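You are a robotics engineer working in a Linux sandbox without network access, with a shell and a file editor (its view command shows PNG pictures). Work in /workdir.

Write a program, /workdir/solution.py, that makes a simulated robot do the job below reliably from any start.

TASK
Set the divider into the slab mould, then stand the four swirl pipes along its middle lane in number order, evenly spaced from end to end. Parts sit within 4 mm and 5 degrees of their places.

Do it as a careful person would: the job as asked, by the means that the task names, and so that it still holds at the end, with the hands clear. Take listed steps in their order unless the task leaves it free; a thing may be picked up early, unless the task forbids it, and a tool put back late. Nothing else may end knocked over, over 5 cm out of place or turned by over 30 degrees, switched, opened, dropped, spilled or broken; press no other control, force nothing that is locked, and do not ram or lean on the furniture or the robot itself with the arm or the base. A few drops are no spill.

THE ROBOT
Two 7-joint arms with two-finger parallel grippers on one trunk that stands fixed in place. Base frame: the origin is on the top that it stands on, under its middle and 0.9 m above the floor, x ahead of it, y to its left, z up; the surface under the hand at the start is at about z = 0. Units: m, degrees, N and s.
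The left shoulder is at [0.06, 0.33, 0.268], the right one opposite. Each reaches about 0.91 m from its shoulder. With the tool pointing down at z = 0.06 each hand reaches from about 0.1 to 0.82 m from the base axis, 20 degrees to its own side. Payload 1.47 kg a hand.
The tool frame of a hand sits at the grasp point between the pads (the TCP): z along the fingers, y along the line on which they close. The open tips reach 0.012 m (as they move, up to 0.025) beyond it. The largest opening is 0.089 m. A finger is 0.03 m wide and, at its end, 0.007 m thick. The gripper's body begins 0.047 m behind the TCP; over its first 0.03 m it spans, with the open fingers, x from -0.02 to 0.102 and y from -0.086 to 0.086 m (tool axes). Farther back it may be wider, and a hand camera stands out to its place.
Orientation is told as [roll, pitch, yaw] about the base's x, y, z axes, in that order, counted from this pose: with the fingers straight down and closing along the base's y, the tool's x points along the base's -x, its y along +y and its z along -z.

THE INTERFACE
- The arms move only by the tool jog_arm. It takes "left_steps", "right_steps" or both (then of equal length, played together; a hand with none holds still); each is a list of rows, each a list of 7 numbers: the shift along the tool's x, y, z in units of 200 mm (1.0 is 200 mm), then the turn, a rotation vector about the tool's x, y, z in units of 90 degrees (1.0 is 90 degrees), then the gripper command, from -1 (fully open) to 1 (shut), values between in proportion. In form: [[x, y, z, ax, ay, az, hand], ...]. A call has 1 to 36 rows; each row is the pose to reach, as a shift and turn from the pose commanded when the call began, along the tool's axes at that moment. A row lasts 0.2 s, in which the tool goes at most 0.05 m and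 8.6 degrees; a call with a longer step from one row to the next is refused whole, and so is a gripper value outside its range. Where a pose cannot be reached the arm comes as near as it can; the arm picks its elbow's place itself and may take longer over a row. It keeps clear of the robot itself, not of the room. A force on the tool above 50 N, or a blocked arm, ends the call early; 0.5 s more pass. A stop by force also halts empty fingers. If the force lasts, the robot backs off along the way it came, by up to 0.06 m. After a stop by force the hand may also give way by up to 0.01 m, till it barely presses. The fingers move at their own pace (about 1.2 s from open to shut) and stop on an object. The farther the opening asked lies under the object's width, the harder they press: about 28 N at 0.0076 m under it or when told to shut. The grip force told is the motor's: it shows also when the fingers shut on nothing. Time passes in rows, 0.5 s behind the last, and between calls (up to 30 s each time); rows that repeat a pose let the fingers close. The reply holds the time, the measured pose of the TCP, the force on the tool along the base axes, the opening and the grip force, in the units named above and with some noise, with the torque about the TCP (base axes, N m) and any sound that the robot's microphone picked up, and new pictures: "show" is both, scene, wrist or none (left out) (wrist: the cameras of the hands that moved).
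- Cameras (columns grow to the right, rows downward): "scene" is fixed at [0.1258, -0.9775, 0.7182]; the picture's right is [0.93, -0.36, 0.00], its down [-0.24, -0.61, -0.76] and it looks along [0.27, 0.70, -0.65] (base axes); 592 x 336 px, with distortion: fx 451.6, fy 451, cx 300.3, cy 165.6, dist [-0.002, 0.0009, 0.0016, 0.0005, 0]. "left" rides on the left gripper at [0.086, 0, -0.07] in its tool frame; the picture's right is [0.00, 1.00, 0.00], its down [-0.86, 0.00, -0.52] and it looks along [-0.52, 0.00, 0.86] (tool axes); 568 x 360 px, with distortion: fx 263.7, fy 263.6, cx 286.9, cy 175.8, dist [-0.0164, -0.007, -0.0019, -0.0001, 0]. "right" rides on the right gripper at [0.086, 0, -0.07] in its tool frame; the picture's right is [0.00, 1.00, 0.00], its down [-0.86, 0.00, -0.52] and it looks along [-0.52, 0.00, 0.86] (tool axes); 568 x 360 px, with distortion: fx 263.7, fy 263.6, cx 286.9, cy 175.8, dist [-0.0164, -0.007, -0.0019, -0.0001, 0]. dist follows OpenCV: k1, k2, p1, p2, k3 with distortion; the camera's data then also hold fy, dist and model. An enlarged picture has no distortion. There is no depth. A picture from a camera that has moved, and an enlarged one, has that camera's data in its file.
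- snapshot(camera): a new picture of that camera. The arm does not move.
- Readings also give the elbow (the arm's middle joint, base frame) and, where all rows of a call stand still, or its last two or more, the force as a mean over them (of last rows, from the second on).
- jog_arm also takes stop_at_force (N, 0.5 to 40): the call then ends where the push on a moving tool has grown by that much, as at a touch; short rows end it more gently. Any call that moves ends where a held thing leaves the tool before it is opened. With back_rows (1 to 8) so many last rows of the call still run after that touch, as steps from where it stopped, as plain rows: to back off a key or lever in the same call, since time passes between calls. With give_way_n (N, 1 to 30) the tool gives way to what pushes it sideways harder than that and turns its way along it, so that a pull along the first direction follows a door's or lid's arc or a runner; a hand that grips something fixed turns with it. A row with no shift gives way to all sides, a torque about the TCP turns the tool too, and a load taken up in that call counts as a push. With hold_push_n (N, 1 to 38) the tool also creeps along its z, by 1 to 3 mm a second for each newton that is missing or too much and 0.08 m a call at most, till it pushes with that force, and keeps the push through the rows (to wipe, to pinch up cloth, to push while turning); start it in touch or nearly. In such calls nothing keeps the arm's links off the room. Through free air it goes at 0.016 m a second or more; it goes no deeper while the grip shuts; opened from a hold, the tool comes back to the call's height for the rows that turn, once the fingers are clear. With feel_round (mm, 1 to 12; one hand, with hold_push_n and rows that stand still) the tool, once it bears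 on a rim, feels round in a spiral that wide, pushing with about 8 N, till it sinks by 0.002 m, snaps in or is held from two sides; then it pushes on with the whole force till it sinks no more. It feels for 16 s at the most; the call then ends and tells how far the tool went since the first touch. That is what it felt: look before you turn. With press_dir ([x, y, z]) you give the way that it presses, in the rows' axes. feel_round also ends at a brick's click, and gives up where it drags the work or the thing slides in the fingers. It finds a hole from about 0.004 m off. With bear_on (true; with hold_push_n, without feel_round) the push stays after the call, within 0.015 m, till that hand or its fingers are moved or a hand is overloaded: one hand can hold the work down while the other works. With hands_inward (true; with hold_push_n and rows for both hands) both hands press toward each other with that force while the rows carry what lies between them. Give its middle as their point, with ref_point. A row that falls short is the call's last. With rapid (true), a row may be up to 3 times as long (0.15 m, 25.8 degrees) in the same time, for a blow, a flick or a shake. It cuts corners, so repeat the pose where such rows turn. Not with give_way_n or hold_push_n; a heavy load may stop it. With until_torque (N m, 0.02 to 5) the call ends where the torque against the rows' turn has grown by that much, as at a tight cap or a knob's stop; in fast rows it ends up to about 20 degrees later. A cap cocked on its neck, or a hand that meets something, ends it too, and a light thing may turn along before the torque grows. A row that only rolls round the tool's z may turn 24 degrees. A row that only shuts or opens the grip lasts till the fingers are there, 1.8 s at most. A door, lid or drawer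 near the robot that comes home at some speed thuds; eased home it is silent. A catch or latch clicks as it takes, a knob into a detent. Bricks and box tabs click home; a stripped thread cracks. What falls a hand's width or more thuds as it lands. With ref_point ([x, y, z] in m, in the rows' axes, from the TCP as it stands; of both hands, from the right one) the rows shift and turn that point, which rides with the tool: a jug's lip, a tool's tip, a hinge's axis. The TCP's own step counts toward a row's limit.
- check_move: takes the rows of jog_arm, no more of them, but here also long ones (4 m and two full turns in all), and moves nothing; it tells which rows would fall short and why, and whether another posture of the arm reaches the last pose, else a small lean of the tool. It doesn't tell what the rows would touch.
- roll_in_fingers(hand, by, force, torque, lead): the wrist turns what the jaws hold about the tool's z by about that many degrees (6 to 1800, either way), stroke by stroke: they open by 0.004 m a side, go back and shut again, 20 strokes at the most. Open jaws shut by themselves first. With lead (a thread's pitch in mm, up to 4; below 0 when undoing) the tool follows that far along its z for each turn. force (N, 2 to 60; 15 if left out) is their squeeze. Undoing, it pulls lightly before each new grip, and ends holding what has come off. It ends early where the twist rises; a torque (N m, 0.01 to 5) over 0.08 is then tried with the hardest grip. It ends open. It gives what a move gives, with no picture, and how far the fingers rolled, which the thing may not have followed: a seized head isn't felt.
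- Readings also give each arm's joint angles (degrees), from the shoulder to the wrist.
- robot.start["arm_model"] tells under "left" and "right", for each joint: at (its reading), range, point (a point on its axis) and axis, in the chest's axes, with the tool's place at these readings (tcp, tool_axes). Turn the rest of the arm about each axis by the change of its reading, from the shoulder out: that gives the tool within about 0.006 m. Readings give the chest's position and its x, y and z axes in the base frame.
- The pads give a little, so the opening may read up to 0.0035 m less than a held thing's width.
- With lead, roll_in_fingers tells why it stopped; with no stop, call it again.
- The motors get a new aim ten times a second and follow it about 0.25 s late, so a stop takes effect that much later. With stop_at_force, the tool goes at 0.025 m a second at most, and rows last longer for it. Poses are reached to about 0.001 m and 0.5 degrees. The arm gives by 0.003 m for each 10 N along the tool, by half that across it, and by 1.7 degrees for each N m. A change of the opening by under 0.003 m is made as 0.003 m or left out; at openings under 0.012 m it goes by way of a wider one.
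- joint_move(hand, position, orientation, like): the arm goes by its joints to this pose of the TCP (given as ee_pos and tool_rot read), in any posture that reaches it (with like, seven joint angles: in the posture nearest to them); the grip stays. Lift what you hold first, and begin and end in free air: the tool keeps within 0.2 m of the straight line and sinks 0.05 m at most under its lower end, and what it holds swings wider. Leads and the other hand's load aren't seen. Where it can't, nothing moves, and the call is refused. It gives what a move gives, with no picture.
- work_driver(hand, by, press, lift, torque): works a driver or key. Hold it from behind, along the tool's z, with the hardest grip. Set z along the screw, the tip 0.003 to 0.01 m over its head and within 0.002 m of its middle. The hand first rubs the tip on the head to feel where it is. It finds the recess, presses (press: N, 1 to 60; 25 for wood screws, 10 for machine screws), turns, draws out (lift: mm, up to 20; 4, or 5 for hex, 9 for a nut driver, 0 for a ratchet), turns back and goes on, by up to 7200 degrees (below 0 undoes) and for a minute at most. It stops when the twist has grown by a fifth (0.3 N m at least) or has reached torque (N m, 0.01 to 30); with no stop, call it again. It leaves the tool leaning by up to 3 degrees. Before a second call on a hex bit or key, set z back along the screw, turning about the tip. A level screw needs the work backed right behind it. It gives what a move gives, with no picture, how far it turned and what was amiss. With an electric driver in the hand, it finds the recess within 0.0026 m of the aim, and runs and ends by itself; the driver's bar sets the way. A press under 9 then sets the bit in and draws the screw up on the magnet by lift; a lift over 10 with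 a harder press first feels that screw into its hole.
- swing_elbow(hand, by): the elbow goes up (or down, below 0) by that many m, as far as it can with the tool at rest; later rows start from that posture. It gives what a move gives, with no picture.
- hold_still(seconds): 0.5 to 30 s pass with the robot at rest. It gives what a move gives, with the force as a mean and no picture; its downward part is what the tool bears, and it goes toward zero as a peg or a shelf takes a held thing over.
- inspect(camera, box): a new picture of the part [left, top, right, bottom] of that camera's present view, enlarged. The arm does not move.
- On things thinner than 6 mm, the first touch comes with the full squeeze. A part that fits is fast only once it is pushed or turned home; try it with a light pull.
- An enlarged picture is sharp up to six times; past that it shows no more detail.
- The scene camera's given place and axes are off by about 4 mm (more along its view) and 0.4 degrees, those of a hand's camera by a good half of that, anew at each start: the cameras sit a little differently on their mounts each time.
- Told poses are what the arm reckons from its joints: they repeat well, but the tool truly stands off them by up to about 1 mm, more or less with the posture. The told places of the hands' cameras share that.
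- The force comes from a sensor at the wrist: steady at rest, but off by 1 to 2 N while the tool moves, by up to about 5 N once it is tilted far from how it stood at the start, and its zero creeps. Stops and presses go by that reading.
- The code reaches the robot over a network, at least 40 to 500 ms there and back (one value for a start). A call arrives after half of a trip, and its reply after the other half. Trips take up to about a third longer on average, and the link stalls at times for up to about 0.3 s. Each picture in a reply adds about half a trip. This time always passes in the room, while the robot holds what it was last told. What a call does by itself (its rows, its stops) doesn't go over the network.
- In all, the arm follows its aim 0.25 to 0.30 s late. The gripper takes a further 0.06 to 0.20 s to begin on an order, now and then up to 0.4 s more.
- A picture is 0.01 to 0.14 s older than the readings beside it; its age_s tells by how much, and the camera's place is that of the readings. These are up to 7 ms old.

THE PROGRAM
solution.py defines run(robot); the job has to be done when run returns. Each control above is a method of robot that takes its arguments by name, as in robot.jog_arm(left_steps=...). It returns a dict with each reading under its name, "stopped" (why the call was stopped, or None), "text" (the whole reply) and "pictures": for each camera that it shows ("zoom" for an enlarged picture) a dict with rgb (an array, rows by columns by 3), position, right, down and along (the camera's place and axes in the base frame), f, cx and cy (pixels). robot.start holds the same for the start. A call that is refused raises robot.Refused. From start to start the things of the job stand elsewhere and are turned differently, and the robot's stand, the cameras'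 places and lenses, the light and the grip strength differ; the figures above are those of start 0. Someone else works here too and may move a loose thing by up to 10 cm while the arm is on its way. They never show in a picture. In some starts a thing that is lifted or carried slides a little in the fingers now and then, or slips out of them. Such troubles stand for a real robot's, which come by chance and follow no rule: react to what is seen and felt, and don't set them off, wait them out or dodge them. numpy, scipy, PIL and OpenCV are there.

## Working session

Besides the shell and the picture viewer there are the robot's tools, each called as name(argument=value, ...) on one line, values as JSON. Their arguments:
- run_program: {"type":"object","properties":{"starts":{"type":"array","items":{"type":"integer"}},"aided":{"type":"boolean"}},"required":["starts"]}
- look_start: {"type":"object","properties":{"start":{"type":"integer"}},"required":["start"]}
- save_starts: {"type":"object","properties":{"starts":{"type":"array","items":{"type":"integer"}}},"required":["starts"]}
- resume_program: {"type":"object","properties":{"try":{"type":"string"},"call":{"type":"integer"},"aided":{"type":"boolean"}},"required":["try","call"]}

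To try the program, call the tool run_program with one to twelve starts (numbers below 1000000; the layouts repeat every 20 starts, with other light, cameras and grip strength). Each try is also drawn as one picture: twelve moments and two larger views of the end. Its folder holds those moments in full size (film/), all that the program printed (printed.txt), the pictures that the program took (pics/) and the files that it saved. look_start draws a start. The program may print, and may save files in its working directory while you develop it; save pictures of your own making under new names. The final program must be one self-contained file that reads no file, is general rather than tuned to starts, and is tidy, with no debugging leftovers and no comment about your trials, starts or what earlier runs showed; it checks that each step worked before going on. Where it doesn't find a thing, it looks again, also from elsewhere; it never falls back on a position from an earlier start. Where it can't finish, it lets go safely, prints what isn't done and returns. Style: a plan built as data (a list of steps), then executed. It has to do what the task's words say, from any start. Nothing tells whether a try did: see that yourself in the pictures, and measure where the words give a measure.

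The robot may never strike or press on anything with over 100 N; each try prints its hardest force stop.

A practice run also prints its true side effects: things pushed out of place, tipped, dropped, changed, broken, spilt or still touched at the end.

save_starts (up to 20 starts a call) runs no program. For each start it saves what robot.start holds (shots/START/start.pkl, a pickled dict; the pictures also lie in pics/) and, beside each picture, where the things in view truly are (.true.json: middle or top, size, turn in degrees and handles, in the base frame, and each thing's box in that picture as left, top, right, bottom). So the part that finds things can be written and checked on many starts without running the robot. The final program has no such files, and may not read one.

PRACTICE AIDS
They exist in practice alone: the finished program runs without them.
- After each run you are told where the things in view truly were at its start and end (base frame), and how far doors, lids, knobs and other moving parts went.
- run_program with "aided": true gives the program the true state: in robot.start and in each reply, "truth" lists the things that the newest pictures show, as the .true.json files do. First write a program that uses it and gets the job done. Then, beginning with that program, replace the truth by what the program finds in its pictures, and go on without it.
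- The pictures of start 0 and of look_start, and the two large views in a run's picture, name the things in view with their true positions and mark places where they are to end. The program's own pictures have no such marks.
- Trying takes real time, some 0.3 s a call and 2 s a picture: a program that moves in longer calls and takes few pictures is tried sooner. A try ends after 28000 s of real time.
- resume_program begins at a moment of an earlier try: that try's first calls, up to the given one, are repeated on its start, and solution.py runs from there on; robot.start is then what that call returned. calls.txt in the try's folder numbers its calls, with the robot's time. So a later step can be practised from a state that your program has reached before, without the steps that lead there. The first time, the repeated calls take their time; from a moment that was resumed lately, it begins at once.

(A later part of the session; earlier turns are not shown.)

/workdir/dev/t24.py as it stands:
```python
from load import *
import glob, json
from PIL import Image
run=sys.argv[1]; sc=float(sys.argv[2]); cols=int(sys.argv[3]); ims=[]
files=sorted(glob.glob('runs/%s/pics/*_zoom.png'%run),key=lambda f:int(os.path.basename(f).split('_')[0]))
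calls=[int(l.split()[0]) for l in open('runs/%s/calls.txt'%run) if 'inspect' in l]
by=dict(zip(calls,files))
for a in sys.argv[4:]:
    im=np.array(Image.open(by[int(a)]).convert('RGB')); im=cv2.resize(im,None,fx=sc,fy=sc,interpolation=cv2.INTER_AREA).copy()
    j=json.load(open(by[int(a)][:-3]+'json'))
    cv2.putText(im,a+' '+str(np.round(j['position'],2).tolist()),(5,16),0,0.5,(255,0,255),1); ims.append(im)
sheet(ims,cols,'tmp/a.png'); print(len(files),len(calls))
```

run_program(starts=[250,251,252,253,254,255,256,257,258,259])

```text
start 250: the program ran to its end; ended at 337 s after 229 calls; force stops 0; side effects: none; picture: runs/032_start250/film.png
truly, at the start (base frame, m): mould divider middle [0.472, -0.565, 0.05], turned -90.0 degrees; swirl pipe middle [0.426, -0.375, 0.055], turned -92.0 degrees; swirl pipe middle [0.487, -0.362, 0.055], turned -93.0 degrees; swirl pipe middle [0.562, -0.304, 0.055], turned -103.0 degrees; swirl pipe middle [0.58, -0.213, 0.055], turned -140.0 degrees; silicone spatula middle [0.383, 0.092, 0.108], turned 130.0 degrees; spray head middle [0.215, -0.165, 0.149], slid to -0.0 (shut 0.0, open 0.007); lye jug middle [0.41, -0.228, 0.068], turned 110.0 degrees; mixing bowl middle [0.355, 0.146, 0.076], turned -41.0 degrees; alcohol spray middle [0.215, -0.165, 0.067], turned -90.0 degrees; slab mould middle [0.265, -0.45, 0.039], turned -90.0 degrees; white work mat middle [0.474, 0.155, 0.001], turned -90.0 degrees; bamboo swirl stick middle [0.26, -0.665, 0.004], turned -2.0 degrees; fragrance jar middle [0.622, 0.19, 0.046], turned -78.0 degrees
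truly, at the end (base frame, m): mould divider middle [0.267, -0.45, 0.061], turned -90.0 degrees; swirl pipe middle [0.266, -0.357, 0.066], turned -96.0 degrees; swirl pipe middle [0.267, -0.418, 0.066], turned -90.0 degrees; swirl pipe middle [0.267, -0.48, 0.066], turned -91.0 degrees; swirl pipe middle [0.267, -0.542, 0.066], turned -90.0 degrees; silicone spatula middle [0.383, 0.092, 0.108], turned 130.0 degrees; mixing bowl middle [0.355, 0.146, 0.076], turned -41.0 degrees; slab mould middle [0.265, -0.45, 0.039], turned -90.0 degrees; lye jug middle [0.41, -0.228, 0.068], turned 110.0 degrees; spray head middle [0.215, -0.165, 0.149], slid to -0.0 (shut 0.0, open 0.007); white work mat middle [0.474, 0.155, 0.001], turned -90.0 degrees; bamboo swirl stick middle [0.26, -0.665, 0.004], turned -2.0 degrees
truly, parts that move: spray head slides from 0 (shut) to 7 (open) mm: -0 at the start, -0 to -0 on the way, -0 at the end; dial turns from 0 (shut) to 355 (open) degrees: 0 at the start, 0 to 0 on the way, 0 at the end
set the divider into the mould: it slipped out of the fingers
Done.

start 251: the program ran to its end; ended at 337 s after 224 calls; force stops 0; side effects: none; picture: runs/032_start251/film.png
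truly, at the start (base frame, m): mould divider middle [0.522, -0.615, 0.05], turned -90.0 degrees; swirl pipe middle [0.348, -0.298, 0.055], turned -73.0 degrees; swirl pipe middle [0.463, -0.439, 0.055], turned -92.0 degrees; swirl pipe middle [0.625, -0.432, 0.055], turned -80.0 degrees; swirl pipe middle [0.615, -0.258, 0.055], turned 133.0 degrees; silicone spatula middle [0.433, 0.042, 0.108], turned 130.0 degrees; spray head middle [0.265, -0.215, 0.149], slid to -0.0 (shut 0.0, open 0.007); mixing bowl middle [0.405, 0.096, 0.076], turned -41.0 degrees; alcohol spray middle [0.265, -0.215, 0.067], turned -90.0 degrees; lye jug middle [0.46, -0.278, 0.068], turned 110.0 degrees; slab mould middle [0.315, -0.5, 0.039], turned -90.0 degrees; white work mat middle [0.525, 0.105, 0.001], turned -91.0 degrees; bamboo swirl stick middle [0.31, -0.715, 0.004], turned -2.0 degrees
truly, at the end (base frame, m): mould divider middle [0.316, -0.5, 0.061], turned -90.0 degrees; swirl pipe middle [0.317, -0.407, 0.066], turned -152.0 degrees; swirl pipe middle [0.316, -0.469, 0.066], turned -92.0 degrees; swirl pipe middle [0.316, -0.531, 0.066], turned -91.0 degrees; swirl pipe middle [0.316, -0.592, 0.066], turned -92.0 degrees; slab mould middle [0.315, -0.5, 0.039], turned -90.0 degrees; silicone spatula middle [0.433, 0.042, 0.108], turned 130.0 degrees; mixing bowl middle [0.405, 0.096, 0.076], turned -41.0 degrees; spray head middle [0.265, -0.215, 0.149], slid to -0.0 (shut 0.0, open 0.007); bamboo swirl stick middle [0.31, -0.715, 0.004], turned -2.0 degrees; lye jug middle [0.46, -0.278, 0.068], turned 110.0 degrees; cup of gold colourant middle [0.412, 0.423, 0.029], turned -90.0 degrees
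truly, parts that move: spray head slides from 0 (shut) to 7 (open) mm: -0 at the start, -0 to -0 on the way, -0 at the end; dial turns from 0 (shut) to 355 (open) degrees: 0 at the start, 0 to 0 on the way, 0 at the end
Done.

start 252: the program ran to its end; ended at 273 s after 214 calls; force stops 0; side effects: none; picture: runs/032_start252/film.png
truly, at the start (base frame, m): mould divider middle [0.472, -0.615, 0.05], turned -90.0 degrees; swirl pipe middle [0.417, -0.41, 0.055], turned -105.0 degrees; swirl pipe middle [0.489, -0.429, 0.055], turned -176.0 degrees; swirl pipe middle [0.549, -0.4, 0.055], turned -84.0 degrees; swirl pipe middle [0.57, -0.296, 0.055], turned -93.0 degrees; silicone spatula middle [0.383, 0.042, 0.108], turned 130.0 degrees; lye jug middle [0.41, -0.278, 0.068], turned 110.0 degrees; slab mould middle [0.265, -0.5, 0.039], turned -90.0 degrees; mixing bowl middle [0.355, 0.096, 0.076], turned -41.0 degrees; white work mat middle [0.474, 0.105, 0.001], turned -90.0 degrees; jar lid middle [0.65, -0.285, 0.007], turned -90.0 degrees; mould lid middle [0.678, -0.635, 0.016], turned -90.0 degrees; dial middle [0.735, -0.295, 0.048], turned to 0.0 degrees (shut 0.0, open 355.0); bamboo swirl stick middle [0.26, -0.715, 0.004], turned -2.0 degrees; kitchen timer middle [0.735, -0.295, 0.017], turned -80.0 degrees; fragrance jar middle [0.622, 0.14, 0.046], turned -78.0 degrees
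truly, at the end (base frame, m): mould divider middle [0.265, -0.5, 0.061], turned -90.0 degrees; swirl pipe middle [0.265, -0.408, 0.066], turned -90.0 degrees; swirl pipe middle [0.265, -0.469, 0.066], turned -90.0 degrees; swirl pipe middle [0.265, -0.532, 0.066], turned -91.0 degrees; swirl pipe middle [0.265, -0.592, 0.066], turned -90.0 degrees; lye jug middle [0.41, -0.278, 0.068], turned 110.0 degrees; silicone spatula middle [0.383, 0.042, 0.108], turned 130.0 degrees; mixing bowl middle [0.355, 0.096, 0.076], turned -41.0 degrees; slab mould middle [0.265, -0.5, 0.039], turned -90.0 degrees; spray head middle [0.215, -0.215, 0.149], slid to -0.0 (shut 0.0, open 0.007); white work mat middle [0.474, 0.105, 0.001], turned -90.0 degrees; jar lid middle [0.65, -0.285, 0.007], turned -90.0 degrees
truly, parts that move: dial turns from 0 (shut) to 355 (open) degrees: 0 at the start, 0 to 0 on the way, 0 at the end; spray head slides from 0 (shut) to 7 (open) mm: -0 at the start, -0 to -0 on the way, -0 at the end
Done.

start 253: the program ran to its end; ended at 295 s after 217 calls; force stops 0; side effects: none; picture: runs/032_start253/film.png
truly, at the start (base frame, m): mould divider middle [0.472, -0.565, 0.05], turned -90.0 degrees; swirl pipe middle [0.421, -0.387, 0.055], turned -131.0 degrees; swirl pipe middle [0.487, -0.362, 0.055], turned -93.0 degrees; swirl pipe middle [0.56, -0.379, 0.055], turned -99.0 degrees; swirl pipe middle [0.573, -0.231, 0.055], turned -53.0 degrees; lye jug middle [0.41, -0.228, 0.068], turned 110.0 degrees; silicone spatula middle [0.383, 0.092, 0.108], turned 130.0 degrees; alcohol spray middle [0.215, -0.165, 0.067], turned -90.0 degrees; mixing bowl middle [0.355, 0.146, 0.076], turned -41.0 degrees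; jar lid middle [0.65, -0.235, 0.007], turned -90.0 degrees; white work mat middle [0.475, 0.155, 0.001], turned -91.0 degrees; slab mould middle [0.265, -0.45, 0.039], turned -90.0 degrees; dial middle [0.735, -0.245, 0.048], turned to 0.0 degrees (shut 0.0, open 355.0); fragrance jar middle [0.622, 0.19, 0.046], turned -78.0 degrees; bamboo swirl stick middle [0.26, -0.665, 0.004], turned -2.0 degrees; kitchen timer middle [0.735, -0.245, 0.017], turned -80.0 degrees
truly, at the end (base frame, m): mould divider middle [0.266, -0.451, 0.061], turned -90.0 degrees; swirl pipe middle [0.265, -0.358, 0.066], turned -90.0 degrees; swirl pipe middle [0.266, -0.419, 0.066], turned -91.0 degrees; swirl pipe middle [0.265, -0.48, 0.066], turned -91.0 degrees; swirl pipe middle [0.266, -0.543, 0.066], turned -90.0 degrees; silicone spatula middle [0.383, 0.092, 0.108], turned 130.0 degrees; mixing bowl middle [0.355, 0.146, 0.076], turned -41.0 degrees; slab mould middle [0.265, -0.45, 0.039], turned -90.0 degrees; bamboo swirl stick middle [0.26, -0.665, 0.004], turned -2.0 degrees; white work mat middle [0.475, 0.155, 0.001], turned -91.0 degrees
truly, parts that move: dial turns from 0 (shut) to 355 (open) degrees: 0 at the start, 0 to 0 on the way, 0 at the end; spray head slides from 0 (shut) to 7 (open) mm: -0 at the start, -0 to -0 on the way, -0 at the end
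Done.

start 254: the program ran to its end; ended at 314 s after 226 calls; force stops 0; side effects: none; picture: runs/032_start254/film.png
truly, at the start (base frame, m): mould divider middle [0.472, -0.565, 0.05], turned -90.0 degrees; swirl pipe middle [0.419, -0.371, 0.055], turned -92.0 degrees; swirl pipe middle [0.505, -0.388, 0.055], turned -92.0 degrees; swirl pipe middle [0.542, -0.244, 0.055], turned 91.0 degrees; swirl pipe middle [0.665, -0.376, 0.055], turned 90.0 degrees; silicone spatula middle [0.383, 0.092, 0.108], turned 130.0 degrees; spray head middle [0.215, -0.165, 0.149], slid to -0.0 (shut 0.0, open 0.007); lye jug middle [0.41, -0.228, 0.068], turned 110.0 degrees; mixing bowl middle [0.355, 0.146, 0.076], turned -41.0 degrees; alcohol spray middle [0.215, -0.165, 0.067], turned -90.0 degrees; slab mould middle [0.265, -0.45, 0.039], turned -90.0 degrees; white work mat middle [0.475, 0.155, 0.001], turned -91.0 degrees; bamboo swirl stick middle [0.26, -0.665, 0.004], turned -2.0 degrees; fragrance jar middle [0.622, 0.19, 0.046], turned -78.0 degrees; mould lid middle [0.678, -0.585, 0.016], turned -90.0 degrees; jar lid middle [0.65, -0.235, 0.007], turned -90.0 degrees
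truly, at the end (base frame, m): mould divider middle [0.265, -0.449, 0.061], turned -90.0 degrees; swirl pipe middle [0.265, -0.359, 0.066], turned -91.0 degrees; swirl pipe middle [0.266, -0.419, 0.066], turned -91.0 degrees; swirl pipe middle [0.265, -0.479, 0.066], turned -116.0 degrees; swirl pipe middle [0.265, -0.541, 0.066], turned -91.0 degrees; silicone spatula middle [0.383, 0.092, 0.108], turned 130.0 degrees; mixing bowl middle [0.355, 0.146, 0.076], turned -41.0 degrees; slab mould middle [0.265, -0.45, 0.039], turned -90.0 degrees; lye jug middle [0.41, -0.228, 0.068], turned 110.0 degrees; bamboo swirl stick middle [0.26, -0.665, 0.004], turned -2.0 degrees; white work mat middle [0.475, 0.155, 0.001], turned -91.0 degrees; spray head middle [0.215, -0.165, 0.149], slid to -0.0 (shut 0.0, open 0.007)
truly, parts that move: spray head slides from 0 (shut) to 7 (open) mm: -0 at the start, -0 to -0 on the way, -0 at the end; dial turns from 0 (shut) to 355 (open) degrees: 0 at the start, 0 to 0 on the way, 0 at the end
Done.

start 255: the program ran to its end; ended at 317 s after 242 calls; force stops 0; side effects: none; picture: runs/032_start255/film.png
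truly, at the start (base frame, m): mould divider middle [0.472, -0.565, 0.05], turned -90.0 degrees; swirl pipe middle [0.42, -0.386, 0.055], turned -88.0 degrees; swirl pipe middle [0.48, -0.382, 0.055], turned -90.0 degrees; swirl pipe middle [0.548, -0.353, 0.055], turned -56.0 degrees; swirl pipe middle [0.633, -0.337, 0.055], turned 174.0 degrees; silicone spatula middle [0.383, 0.092, 0.108], turned 130.0 degrees; spray head middle [0.215, -0.165, 0.149], slid to -0.0 (shut 0.0, open 0.007); lye jug middle [0.41, -0.228, 0.068], turned 110.0 degrees; slab mould middle [0.265, -0.45, 0.039], turned -90.0 degrees; mixing bowl middle [0.355, 0.146, 0.076], turned -41.0 degrees; alcohol spray middle [0.215, -0.165, 0.067], turned -90.0 degrees; bamboo swirl stick middle [0.26, -0.665, 0.004], turned -2.0 degrees; white work mat middle [0.474, 0.155, 0.001], turned -90.0 degrees; fragrance jar middle [0.622, 0.19, 0.046], turned -78.0 degrees; jar lid middle [0.65, -0.235, 0.007], turned -90.0 degrees
truly, at the end (base frame, m): mould divider middle [0.266, -0.449, 0.061], turned -90.0 degrees; swirl pipe middle [0.265, -0.358, 0.066], turned -41.0 degrees; swirl pipe middle [0.266, -0.419, 0.066], turned -91.0 degrees; swirl pipe middle [0.266, -0.481, 0.066], turned -91.0 degrees; swirl pipe middle [0.266, -0.541, 0.066], turned -90.0 degrees; silicone spatula middle [0.383, 0.092, 0.108], turned 130.0 degrees; slab mould middle [0.265, -0.45, 0.039], turned -90.0 degrees; mixing bowl middle [0.355, 0.146, 0.076], turned -41.0 degrees; bamboo swirl stick middle [0.26, -0.665, 0.004], turned -2.0 degrees; lye jug middle [0.41, -0.228, 0.068], turned 110.0 degrees; white work mat middle [0.474, 0.155, 0.001], turned -90.0 degrees; spray head middle [0.215, -0.165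, 0.149], slid to -0.0 (shut 0.0, open 0.007); cup of gold colourant middle [0.362, 0.473, 0.029], turned -90.0 degrees; gold-taped pouring jug middle [0.23, 0.486, 0.058], turned -12.0 degrees
truly, parts that move: spray head slides from 0 (shut) to 7 (open) mm: -0 at the start, -0 to -0 on the way, -0 at the end; dial turns from 0 (shut) to 355 (open) degrees: 0 at the start, 0 to 0 on the way, 0 at the end
stand pipe 1 in the middle lane: the hand touched something on its way down
Done.

start 256: the program ran to its end; ended at 267 s after 207 calls; force stops 0; side effects: none; picture: runs/032_start256/film.png
truly, at the start (base frame, m): mould divider middle [0.472, -0.565, 0.05], turned -90.0 degrees; swirl pipe middle [0.424, -0.374, 0.055], turned -101.0 degrees; swirl pipe middle [0.487, -0.362, 0.055], turned -93.0 degrees; swirl pipe middle [0.555, -0.259, 0.055], turned -112.0 degrees; swirl pipe middle [0.559, -0.356, 0.055], turned -93.0 degrees; lye jug middle [0.41, -0.228, 0.068], turned 110.0 degrees; silicone spatula middle [0.383, 0.092, 0.108], turned 130.0 degrees; spray head middle [0.215, -0.165, 0.149], slid to -0.0 (shut 0.0, open 0.007); alcohol spray middle [0.215, -0.165, 0.067], turned -90.0 degrees; slab mould middle [0.265, -0.45, 0.039], turned -90.0 degrees; mixing bowl middle [0.355, 0.146, 0.076], turned -41.0 degrees; jar lid middle [0.65, -0.235, 0.007], turned -90.0 degrees; white work mat middle [0.474, 0.155, 0.001], turned -90.0 degrees; dial middle [0.735, -0.245, 0.048], turned to 0.0 degrees (shut 0.0, open 355.0); bamboo swirl stick middle [0.26, -0.665, 0.004], turned -2.0 degrees; fragrance jar middle [0.622, 0.19, 0.046], turned -78.0 degrees
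truly, at the end (base frame, m): mould divider middle [0.265, -0.45, 0.061], turned -90.0 degrees; swirl pipe middle [0.265, -0.358, 0.066], turned -90.0 degrees; swirl pipe middle [0.266, -0.419, 0.066], turned -90.0 degrees; swirl pipe middle [0.265, -0.48, 0.066], turned -92.0 degrees; swirl pipe middle [0.264, -0.542, 0.066], turned -91.0 degrees; silicone spatula middle [0.383, 0.092, 0.108], turned 130.0 degrees; slab mould middle [0.265, -0.45, 0.039], turned -90.0 degrees; mixing bowl middle [0.355, 0.146, 0.076], turned -41.0 degrees; bamboo swirl stick middle [0.26, -0.665, 0.004], turned -2.0 degrees; lye jug middle [0.41, -0.228, 0.068], turned 110.0 degrees; spray head middle [0.215, -0.165, 0.149], slid to -0.0 (shut 0.0, open 0.007); white work mat middle [0.474, 0.155, 0.001], turned -90.0 degrees
truly, parts that move: spray head slides from 0 (shut) to 7 (open) mm: -0 at the start, -0 to -0 on the way, -0 at the end; dial turns from 0 (shut) to 355 (open) degrees: 0 at the start, 0 to 0 on the way, 0 at the end
Done.

start 257: the program ran to its end; ended at 307 s after 209 calls; force stops 0; side effects: none; picture: runs/032_start257/film.png
truly, at the start (base frame, m): mould divider middle [0.472, -0.565, 0.05], turned -90.0 degrees; swirl pipe middle [0.414, -0.389, 0.055], turned -116.0 degrees; swirl pipe middle [0.484, -0.368, 0.055], turned -113.0 degrees; swirl pipe middle [0.558, -0.348, 0.055], turned -108.0 degrees; swirl pipe middle [0.66, -0.345, 0.055], turned -162.0 degrees; silicone spatula middle [0.383, 0.092, 0.108], turned 130.0 degrees; slab mould middle [0.265, -0.45, 0.039], turned -90.0 degrees; mixing bowl middle [0.355, 0.146, 0.076], turned -41.0 degrees; lye jug middle [0.41, -0.228, 0.068], turned 110.0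 degrees; white work mat middle [0.474, 0.155, 0.001], turned -90.0 degrees; fragrance jar middle [0.622, 0.19, 0.046], turned -78.0 degrees; bamboo swirl stick middle [0.26, -0.665, 0.004], turned -2.0 degrees; spray head middle [0.215, -0.165, 0.149], slid to -0.0 (shut 0.0, open 0.007); jar lid middle [0.65, -0.235, 0.007], turned -90.0 degrees; dial middle [0.735, -0.245, 0.048], turned to 0.0 degrees (shut 0.0, open 355.0); alcohol spray middle [0.215, -0.165, 0.067], turned -90.0 degrees
truly, at the end (base frame, m): mould divider middle [0.266, -0.45, 0.061], turned -90.0 degrees; swirl pipe middle [0.266, -0.358, 0.066], turned -91.0 degrees; swirl pipe middle [0.266, -0.42, 0.066], turned -90.0 degrees; swirl pipe middle [0.266, -0.481, 0.066], turned -90.0 degrees; swirl pipe middle [0.266, -0.544, 0.066], turned -90.0 degrees; silicone spatula middle [0.383, 0.092, 0.108], turned 130.0 degrees; mixing bowl middle [0.355, 0.146, 0.076], turned -41.0 degrees; slab mould middle [0.265, -0.45, 0.039], turned -90.0 degrees; bamboo swirl stick middle [0.26, -0.665, 0.004], turned -2.0 degrees; lye jug middle [0.41, -0.228, 0.068], turned 110.0 degrees; white work mat middle [0.474, 0.155, 0.001], turned -90.0 degrees; spray head middle [0.215, -0.165, 0.149], slid to -0.0 (shut 0.0, open 0.007)
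truly, parts that move: spray head slides from 0 (shut) to 7 (open) mm: -0 at the start, -0 to -0 on the way, -0 at the end; dial turns from 0 (shut) to 355 (open) degrees: 0 at the start, 0 to 0 on the way, 0 at the end
Done.

start 258: the program ran to its end; ended at 1157 s after 824 calls; force stops 0; side effects: pipe on the floor; picture: runs/032_start258/film.png
truly, at the start (base frame, m): mould divider middle [0.472, -0.565, 0.05], turned -90.0 degrees; swirl pipe middle [0.44, -0.372, 0.055], turned -102.0 degrees; swirl pipe middle [0.569, -0.377, 0.055], turned -16.0 degrees; swirl pipe middle [0.566, -0.19, 0.055], turned -88.0 degrees; swirl pipe middle [0.727, -0.362, 0.055], turned 25.0 degrees; silicone spatula middle [0.383, 0.092, 0.108], turned 130.0 degrees; mixing bowl middle [0.355, 0.146, 0.076], turned -41.0 degrees; slab mould middle [0.265, -0.45, 0.039], turned -90.0 degrees; spray head middle [0.215, -0.165, 0.149], slid to -0.0 (shut 0.0, open 0.007); lye jug middle [0.41, -0.228, 0.068], turned 110.0 degrees; white work mat middle [0.475, 0.155, 0.001], turned -91.0 degrees; fragrance jar middle [0.622, 0.19, 0.046], turned -78.0 degrees; alcohol spray middle [0.215, -0.165, 0.067], turned -90.0 degrees; bamboo swirl stick middle [0.26, -0.665, 0.004], turned -2.0 degrees; jar lid middle [0.65, -0.235, 0.007], turned -90.0 degrees
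truly, at the end (base frame, m): mould divider middle [0.266, -0.451, 0.061], turned -90.0 degrees; swirl pipe middle [0.266, -0.359, 0.066], turned -90.0 degrees; swirl pipe middle [0.266, -0.42, 0.066], turned -90.0 degrees; swirl pipe middle [0.266, -0.481, 0.066], turned -90.0 degrees; swirl pipe middle [1.953, 0.35, -0.879], turned 168.0 degrees; silicone spatula middle [0.383, 0.092, 0.108], turned 130.0 degrees; slab mould middle [0.265, -0.45, 0.039], turned -90.0 degrees; mixing bowl middle [0.355, 0.146, 0.076], turned -41.0 degrees; spray head middle [0.215, -0.165, 0.149], slid to -0.0 (shut 0.0, open 0.007); lye jug middle [0.41, -0.228, 0.068], turned 110.0 degrees; bamboo swirl stick middle [0.26, -0.665, 0.004], turned -2.0 degrees; white work mat middle [0.475, 0.155, 0.001], turned -91.0 degrees; cup of gold colourant middle [0.362, 0.473, 0.029], turned -90.0 degrees; gold-taped pouring jug middle [0.23, 0.486, 0.058], turned -12.0 degrees
truly, parts that move: spray head slides from 0 (shut) to 7 (open) mm: -0 at the start, -0 to -0 on the way, -0 at the end; dial turns from 0 (shut) to 355 (open) degrees: 0 at the start, 0 to 0 on the way, 0 at the end
stand pipe 4 in the middle lane: it slipped out of the fingers
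stand pipe 4 in the middle lane: it is not to be found
stand pipe 4 in the middle lane: it is not to be found
stand pipe 4 in the middle lane: it is not to be found
stand pipe 4 in the middle lane: it is not to be found
stand pipe 4 in the middle lane: it is not to be found
stand pipe 4 in the middle lane: it is not to be found
stand pipe 4 in the middle lane: it is not to be found
stand pipe 4 in the middle lane: it is not to be found
stand pipe 4 in the middle lane: it is not to be found
stand pipe 4 in the middle lane: it is not to be found
stand pipe 4 in the middle lane: it is not to be found
stand pipe 4 in the middle lane: it is not to be found
stand pipe 4 in the middle lane: it is not to be found
stand pipe 4 in the middle lane: it is not to be found
stand pipe 4 in the middle lane: it is not to be found
Not done: stand pipe 4 in the middle lane

start 259: the program ran to its end; ended at 440 s after 280 calls; force stops 0; side effects: none; picture: runs/032_start259/film.png
truly, at the start (base frame, m): mould divider middle [0.472, -0.565, 0.05], turned -90.0 degrees; swirl pipe middle [0.3, -0.245, 0.055], turned -63.0 degrees; swirl pipe middle [0.434, -0.372, 0.055], turned -79.0 degrees; swirl pipe middle [0.522, -0.396, 0.055], turned -108.0 degrees; swirl pipe middle [0.578, -0.28, 0.055], turned -1.0 degrees; lye jug middle [0.41, -0.228, 0.068], turned 110.0 degrees; silicone spatula middle [0.383, 0.092, 0.108], turned 130.0 degrees; mixing bowl middle [0.355, 0.146, 0.076], turned -41.0 degrees; slab mould middle [0.265, -0.45, 0.039], turned -90.0 degrees; jar lid middle [0.65, -0.235, 0.007], turned -90.0 degrees; white work mat middle [0.474, 0.155, 0.001], turned -90.0 degrees; dial middle [0.735, -0.245, 0.048], turned to 0.0 degrees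 (shut 0.0, open 355.0); fragrance jar middle [0.622, 0.19, 0.046], turned -78.0 degrees; kitchen timer middle [0.735, -0.245, 0.017], turned -80.0 degrees; bamboo swirl stick middle [0.26, -0.665, 0.004], turned -2.0 degrees
truly, at the end (base frame, m): mould divider middle [0.265, -0.45, 0.061], turned -90.0 degrees; swirl pipe middle [0.265, -0.359, 0.066], turned -140.0 degrees; swirl pipe middle [0.265, -0.419, 0.066], turned -91.0 degrees; swirl pipe middle [0.265, -0.481, 0.066], turned -90.0 degrees; swirl pipe middle [0.265, -0.543, 0.066], turned -91.0 degrees; silicone spatula middle [0.383, 0.092, 0.108], turned 130.0 degrees; mixing bowl middle [0.355, 0.146, 0.076], turned -41.0 degrees; slab mould middle [0.265, -0.45, 0.039], turned -90.0 degrees; lye jug middle [0.41, -0.228, 0.068], turned 110.0 degrees; white work mat middle [0.474, 0.155, 0.001], turned -90.0 degrees; cup of gold colourant middle [0.362, 0.473, 0.029], turned -90.0 degrees
truly, parts that move: dial turns from 0 (shut) to 355 (open) degrees: 0 at the start, 0 to 0 on the way, 0 at the end; spray head slides from 0 (shut) to 7 (open) mm: -0 at the start, -0 to -0 on the way, -0 at the end
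stand pipe 1 in the middle lane: it slipped out of the fingers
stand pipe 4 in the middle lane: it slipped out of the fingers
Done.
```

```bash
cd /workdir && grep -n hold_still runs/032_start258/calls.txt | head -2; n=$(grep hold_still runs/032_start258/calls.txt | head -1 | awk '{print $1}'); sed -n "$((n-13)),$((n+5))p" runs/032_start258/calls.txt | tr '\n' ';'; python3 dev/t24.py 032_start258 0.6 3 $(awk -v n=$n '/inspect/ && $1>n-14 && $1<n+5 {print $1}' runs/032_start258/calls.txt | tail -6)
```

```text
185:185 327.1 s hold_still
226:226 379.6 s hold_still
172 301.9 s jog_arm;173 302.3 s inspect;174 307.0 s jog_arm;175 307.4 s inspect;176 310.9 s jog_arm;177 311.4 s inspect;178 313.6 s jog_arm;179 315.4 s jog_arm;180 319.2 s jog_arm;181 319.5 s inspect;182 320.1 s inspect;183 322.2 s jog_arm;184 324.3 s jog_arm;185 327.1 s hold_still;186 331.2 s jog_arm;187 331.6 s inspect;188 332.4 s inspect;189 333.1 s inspect;190 333.9 s inspect;620 620
```

View /workdir/tmp/a.png

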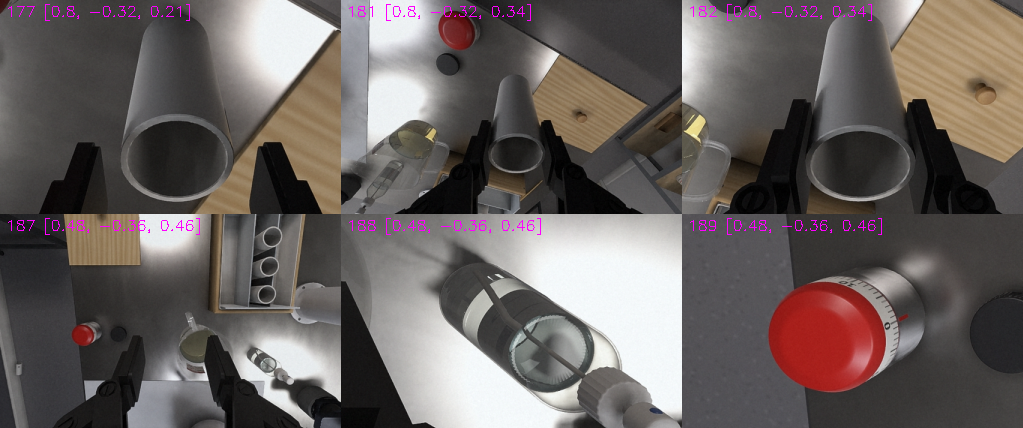

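```bash
cd /workdir && python3 dev/t36.py 032 && python3 -c "
from PIL import Image
Image.open('tmp/a.png').resize((1200,675),Image.LANCZOS).save('tmp/b.png')"
```

```text
(no output)
```

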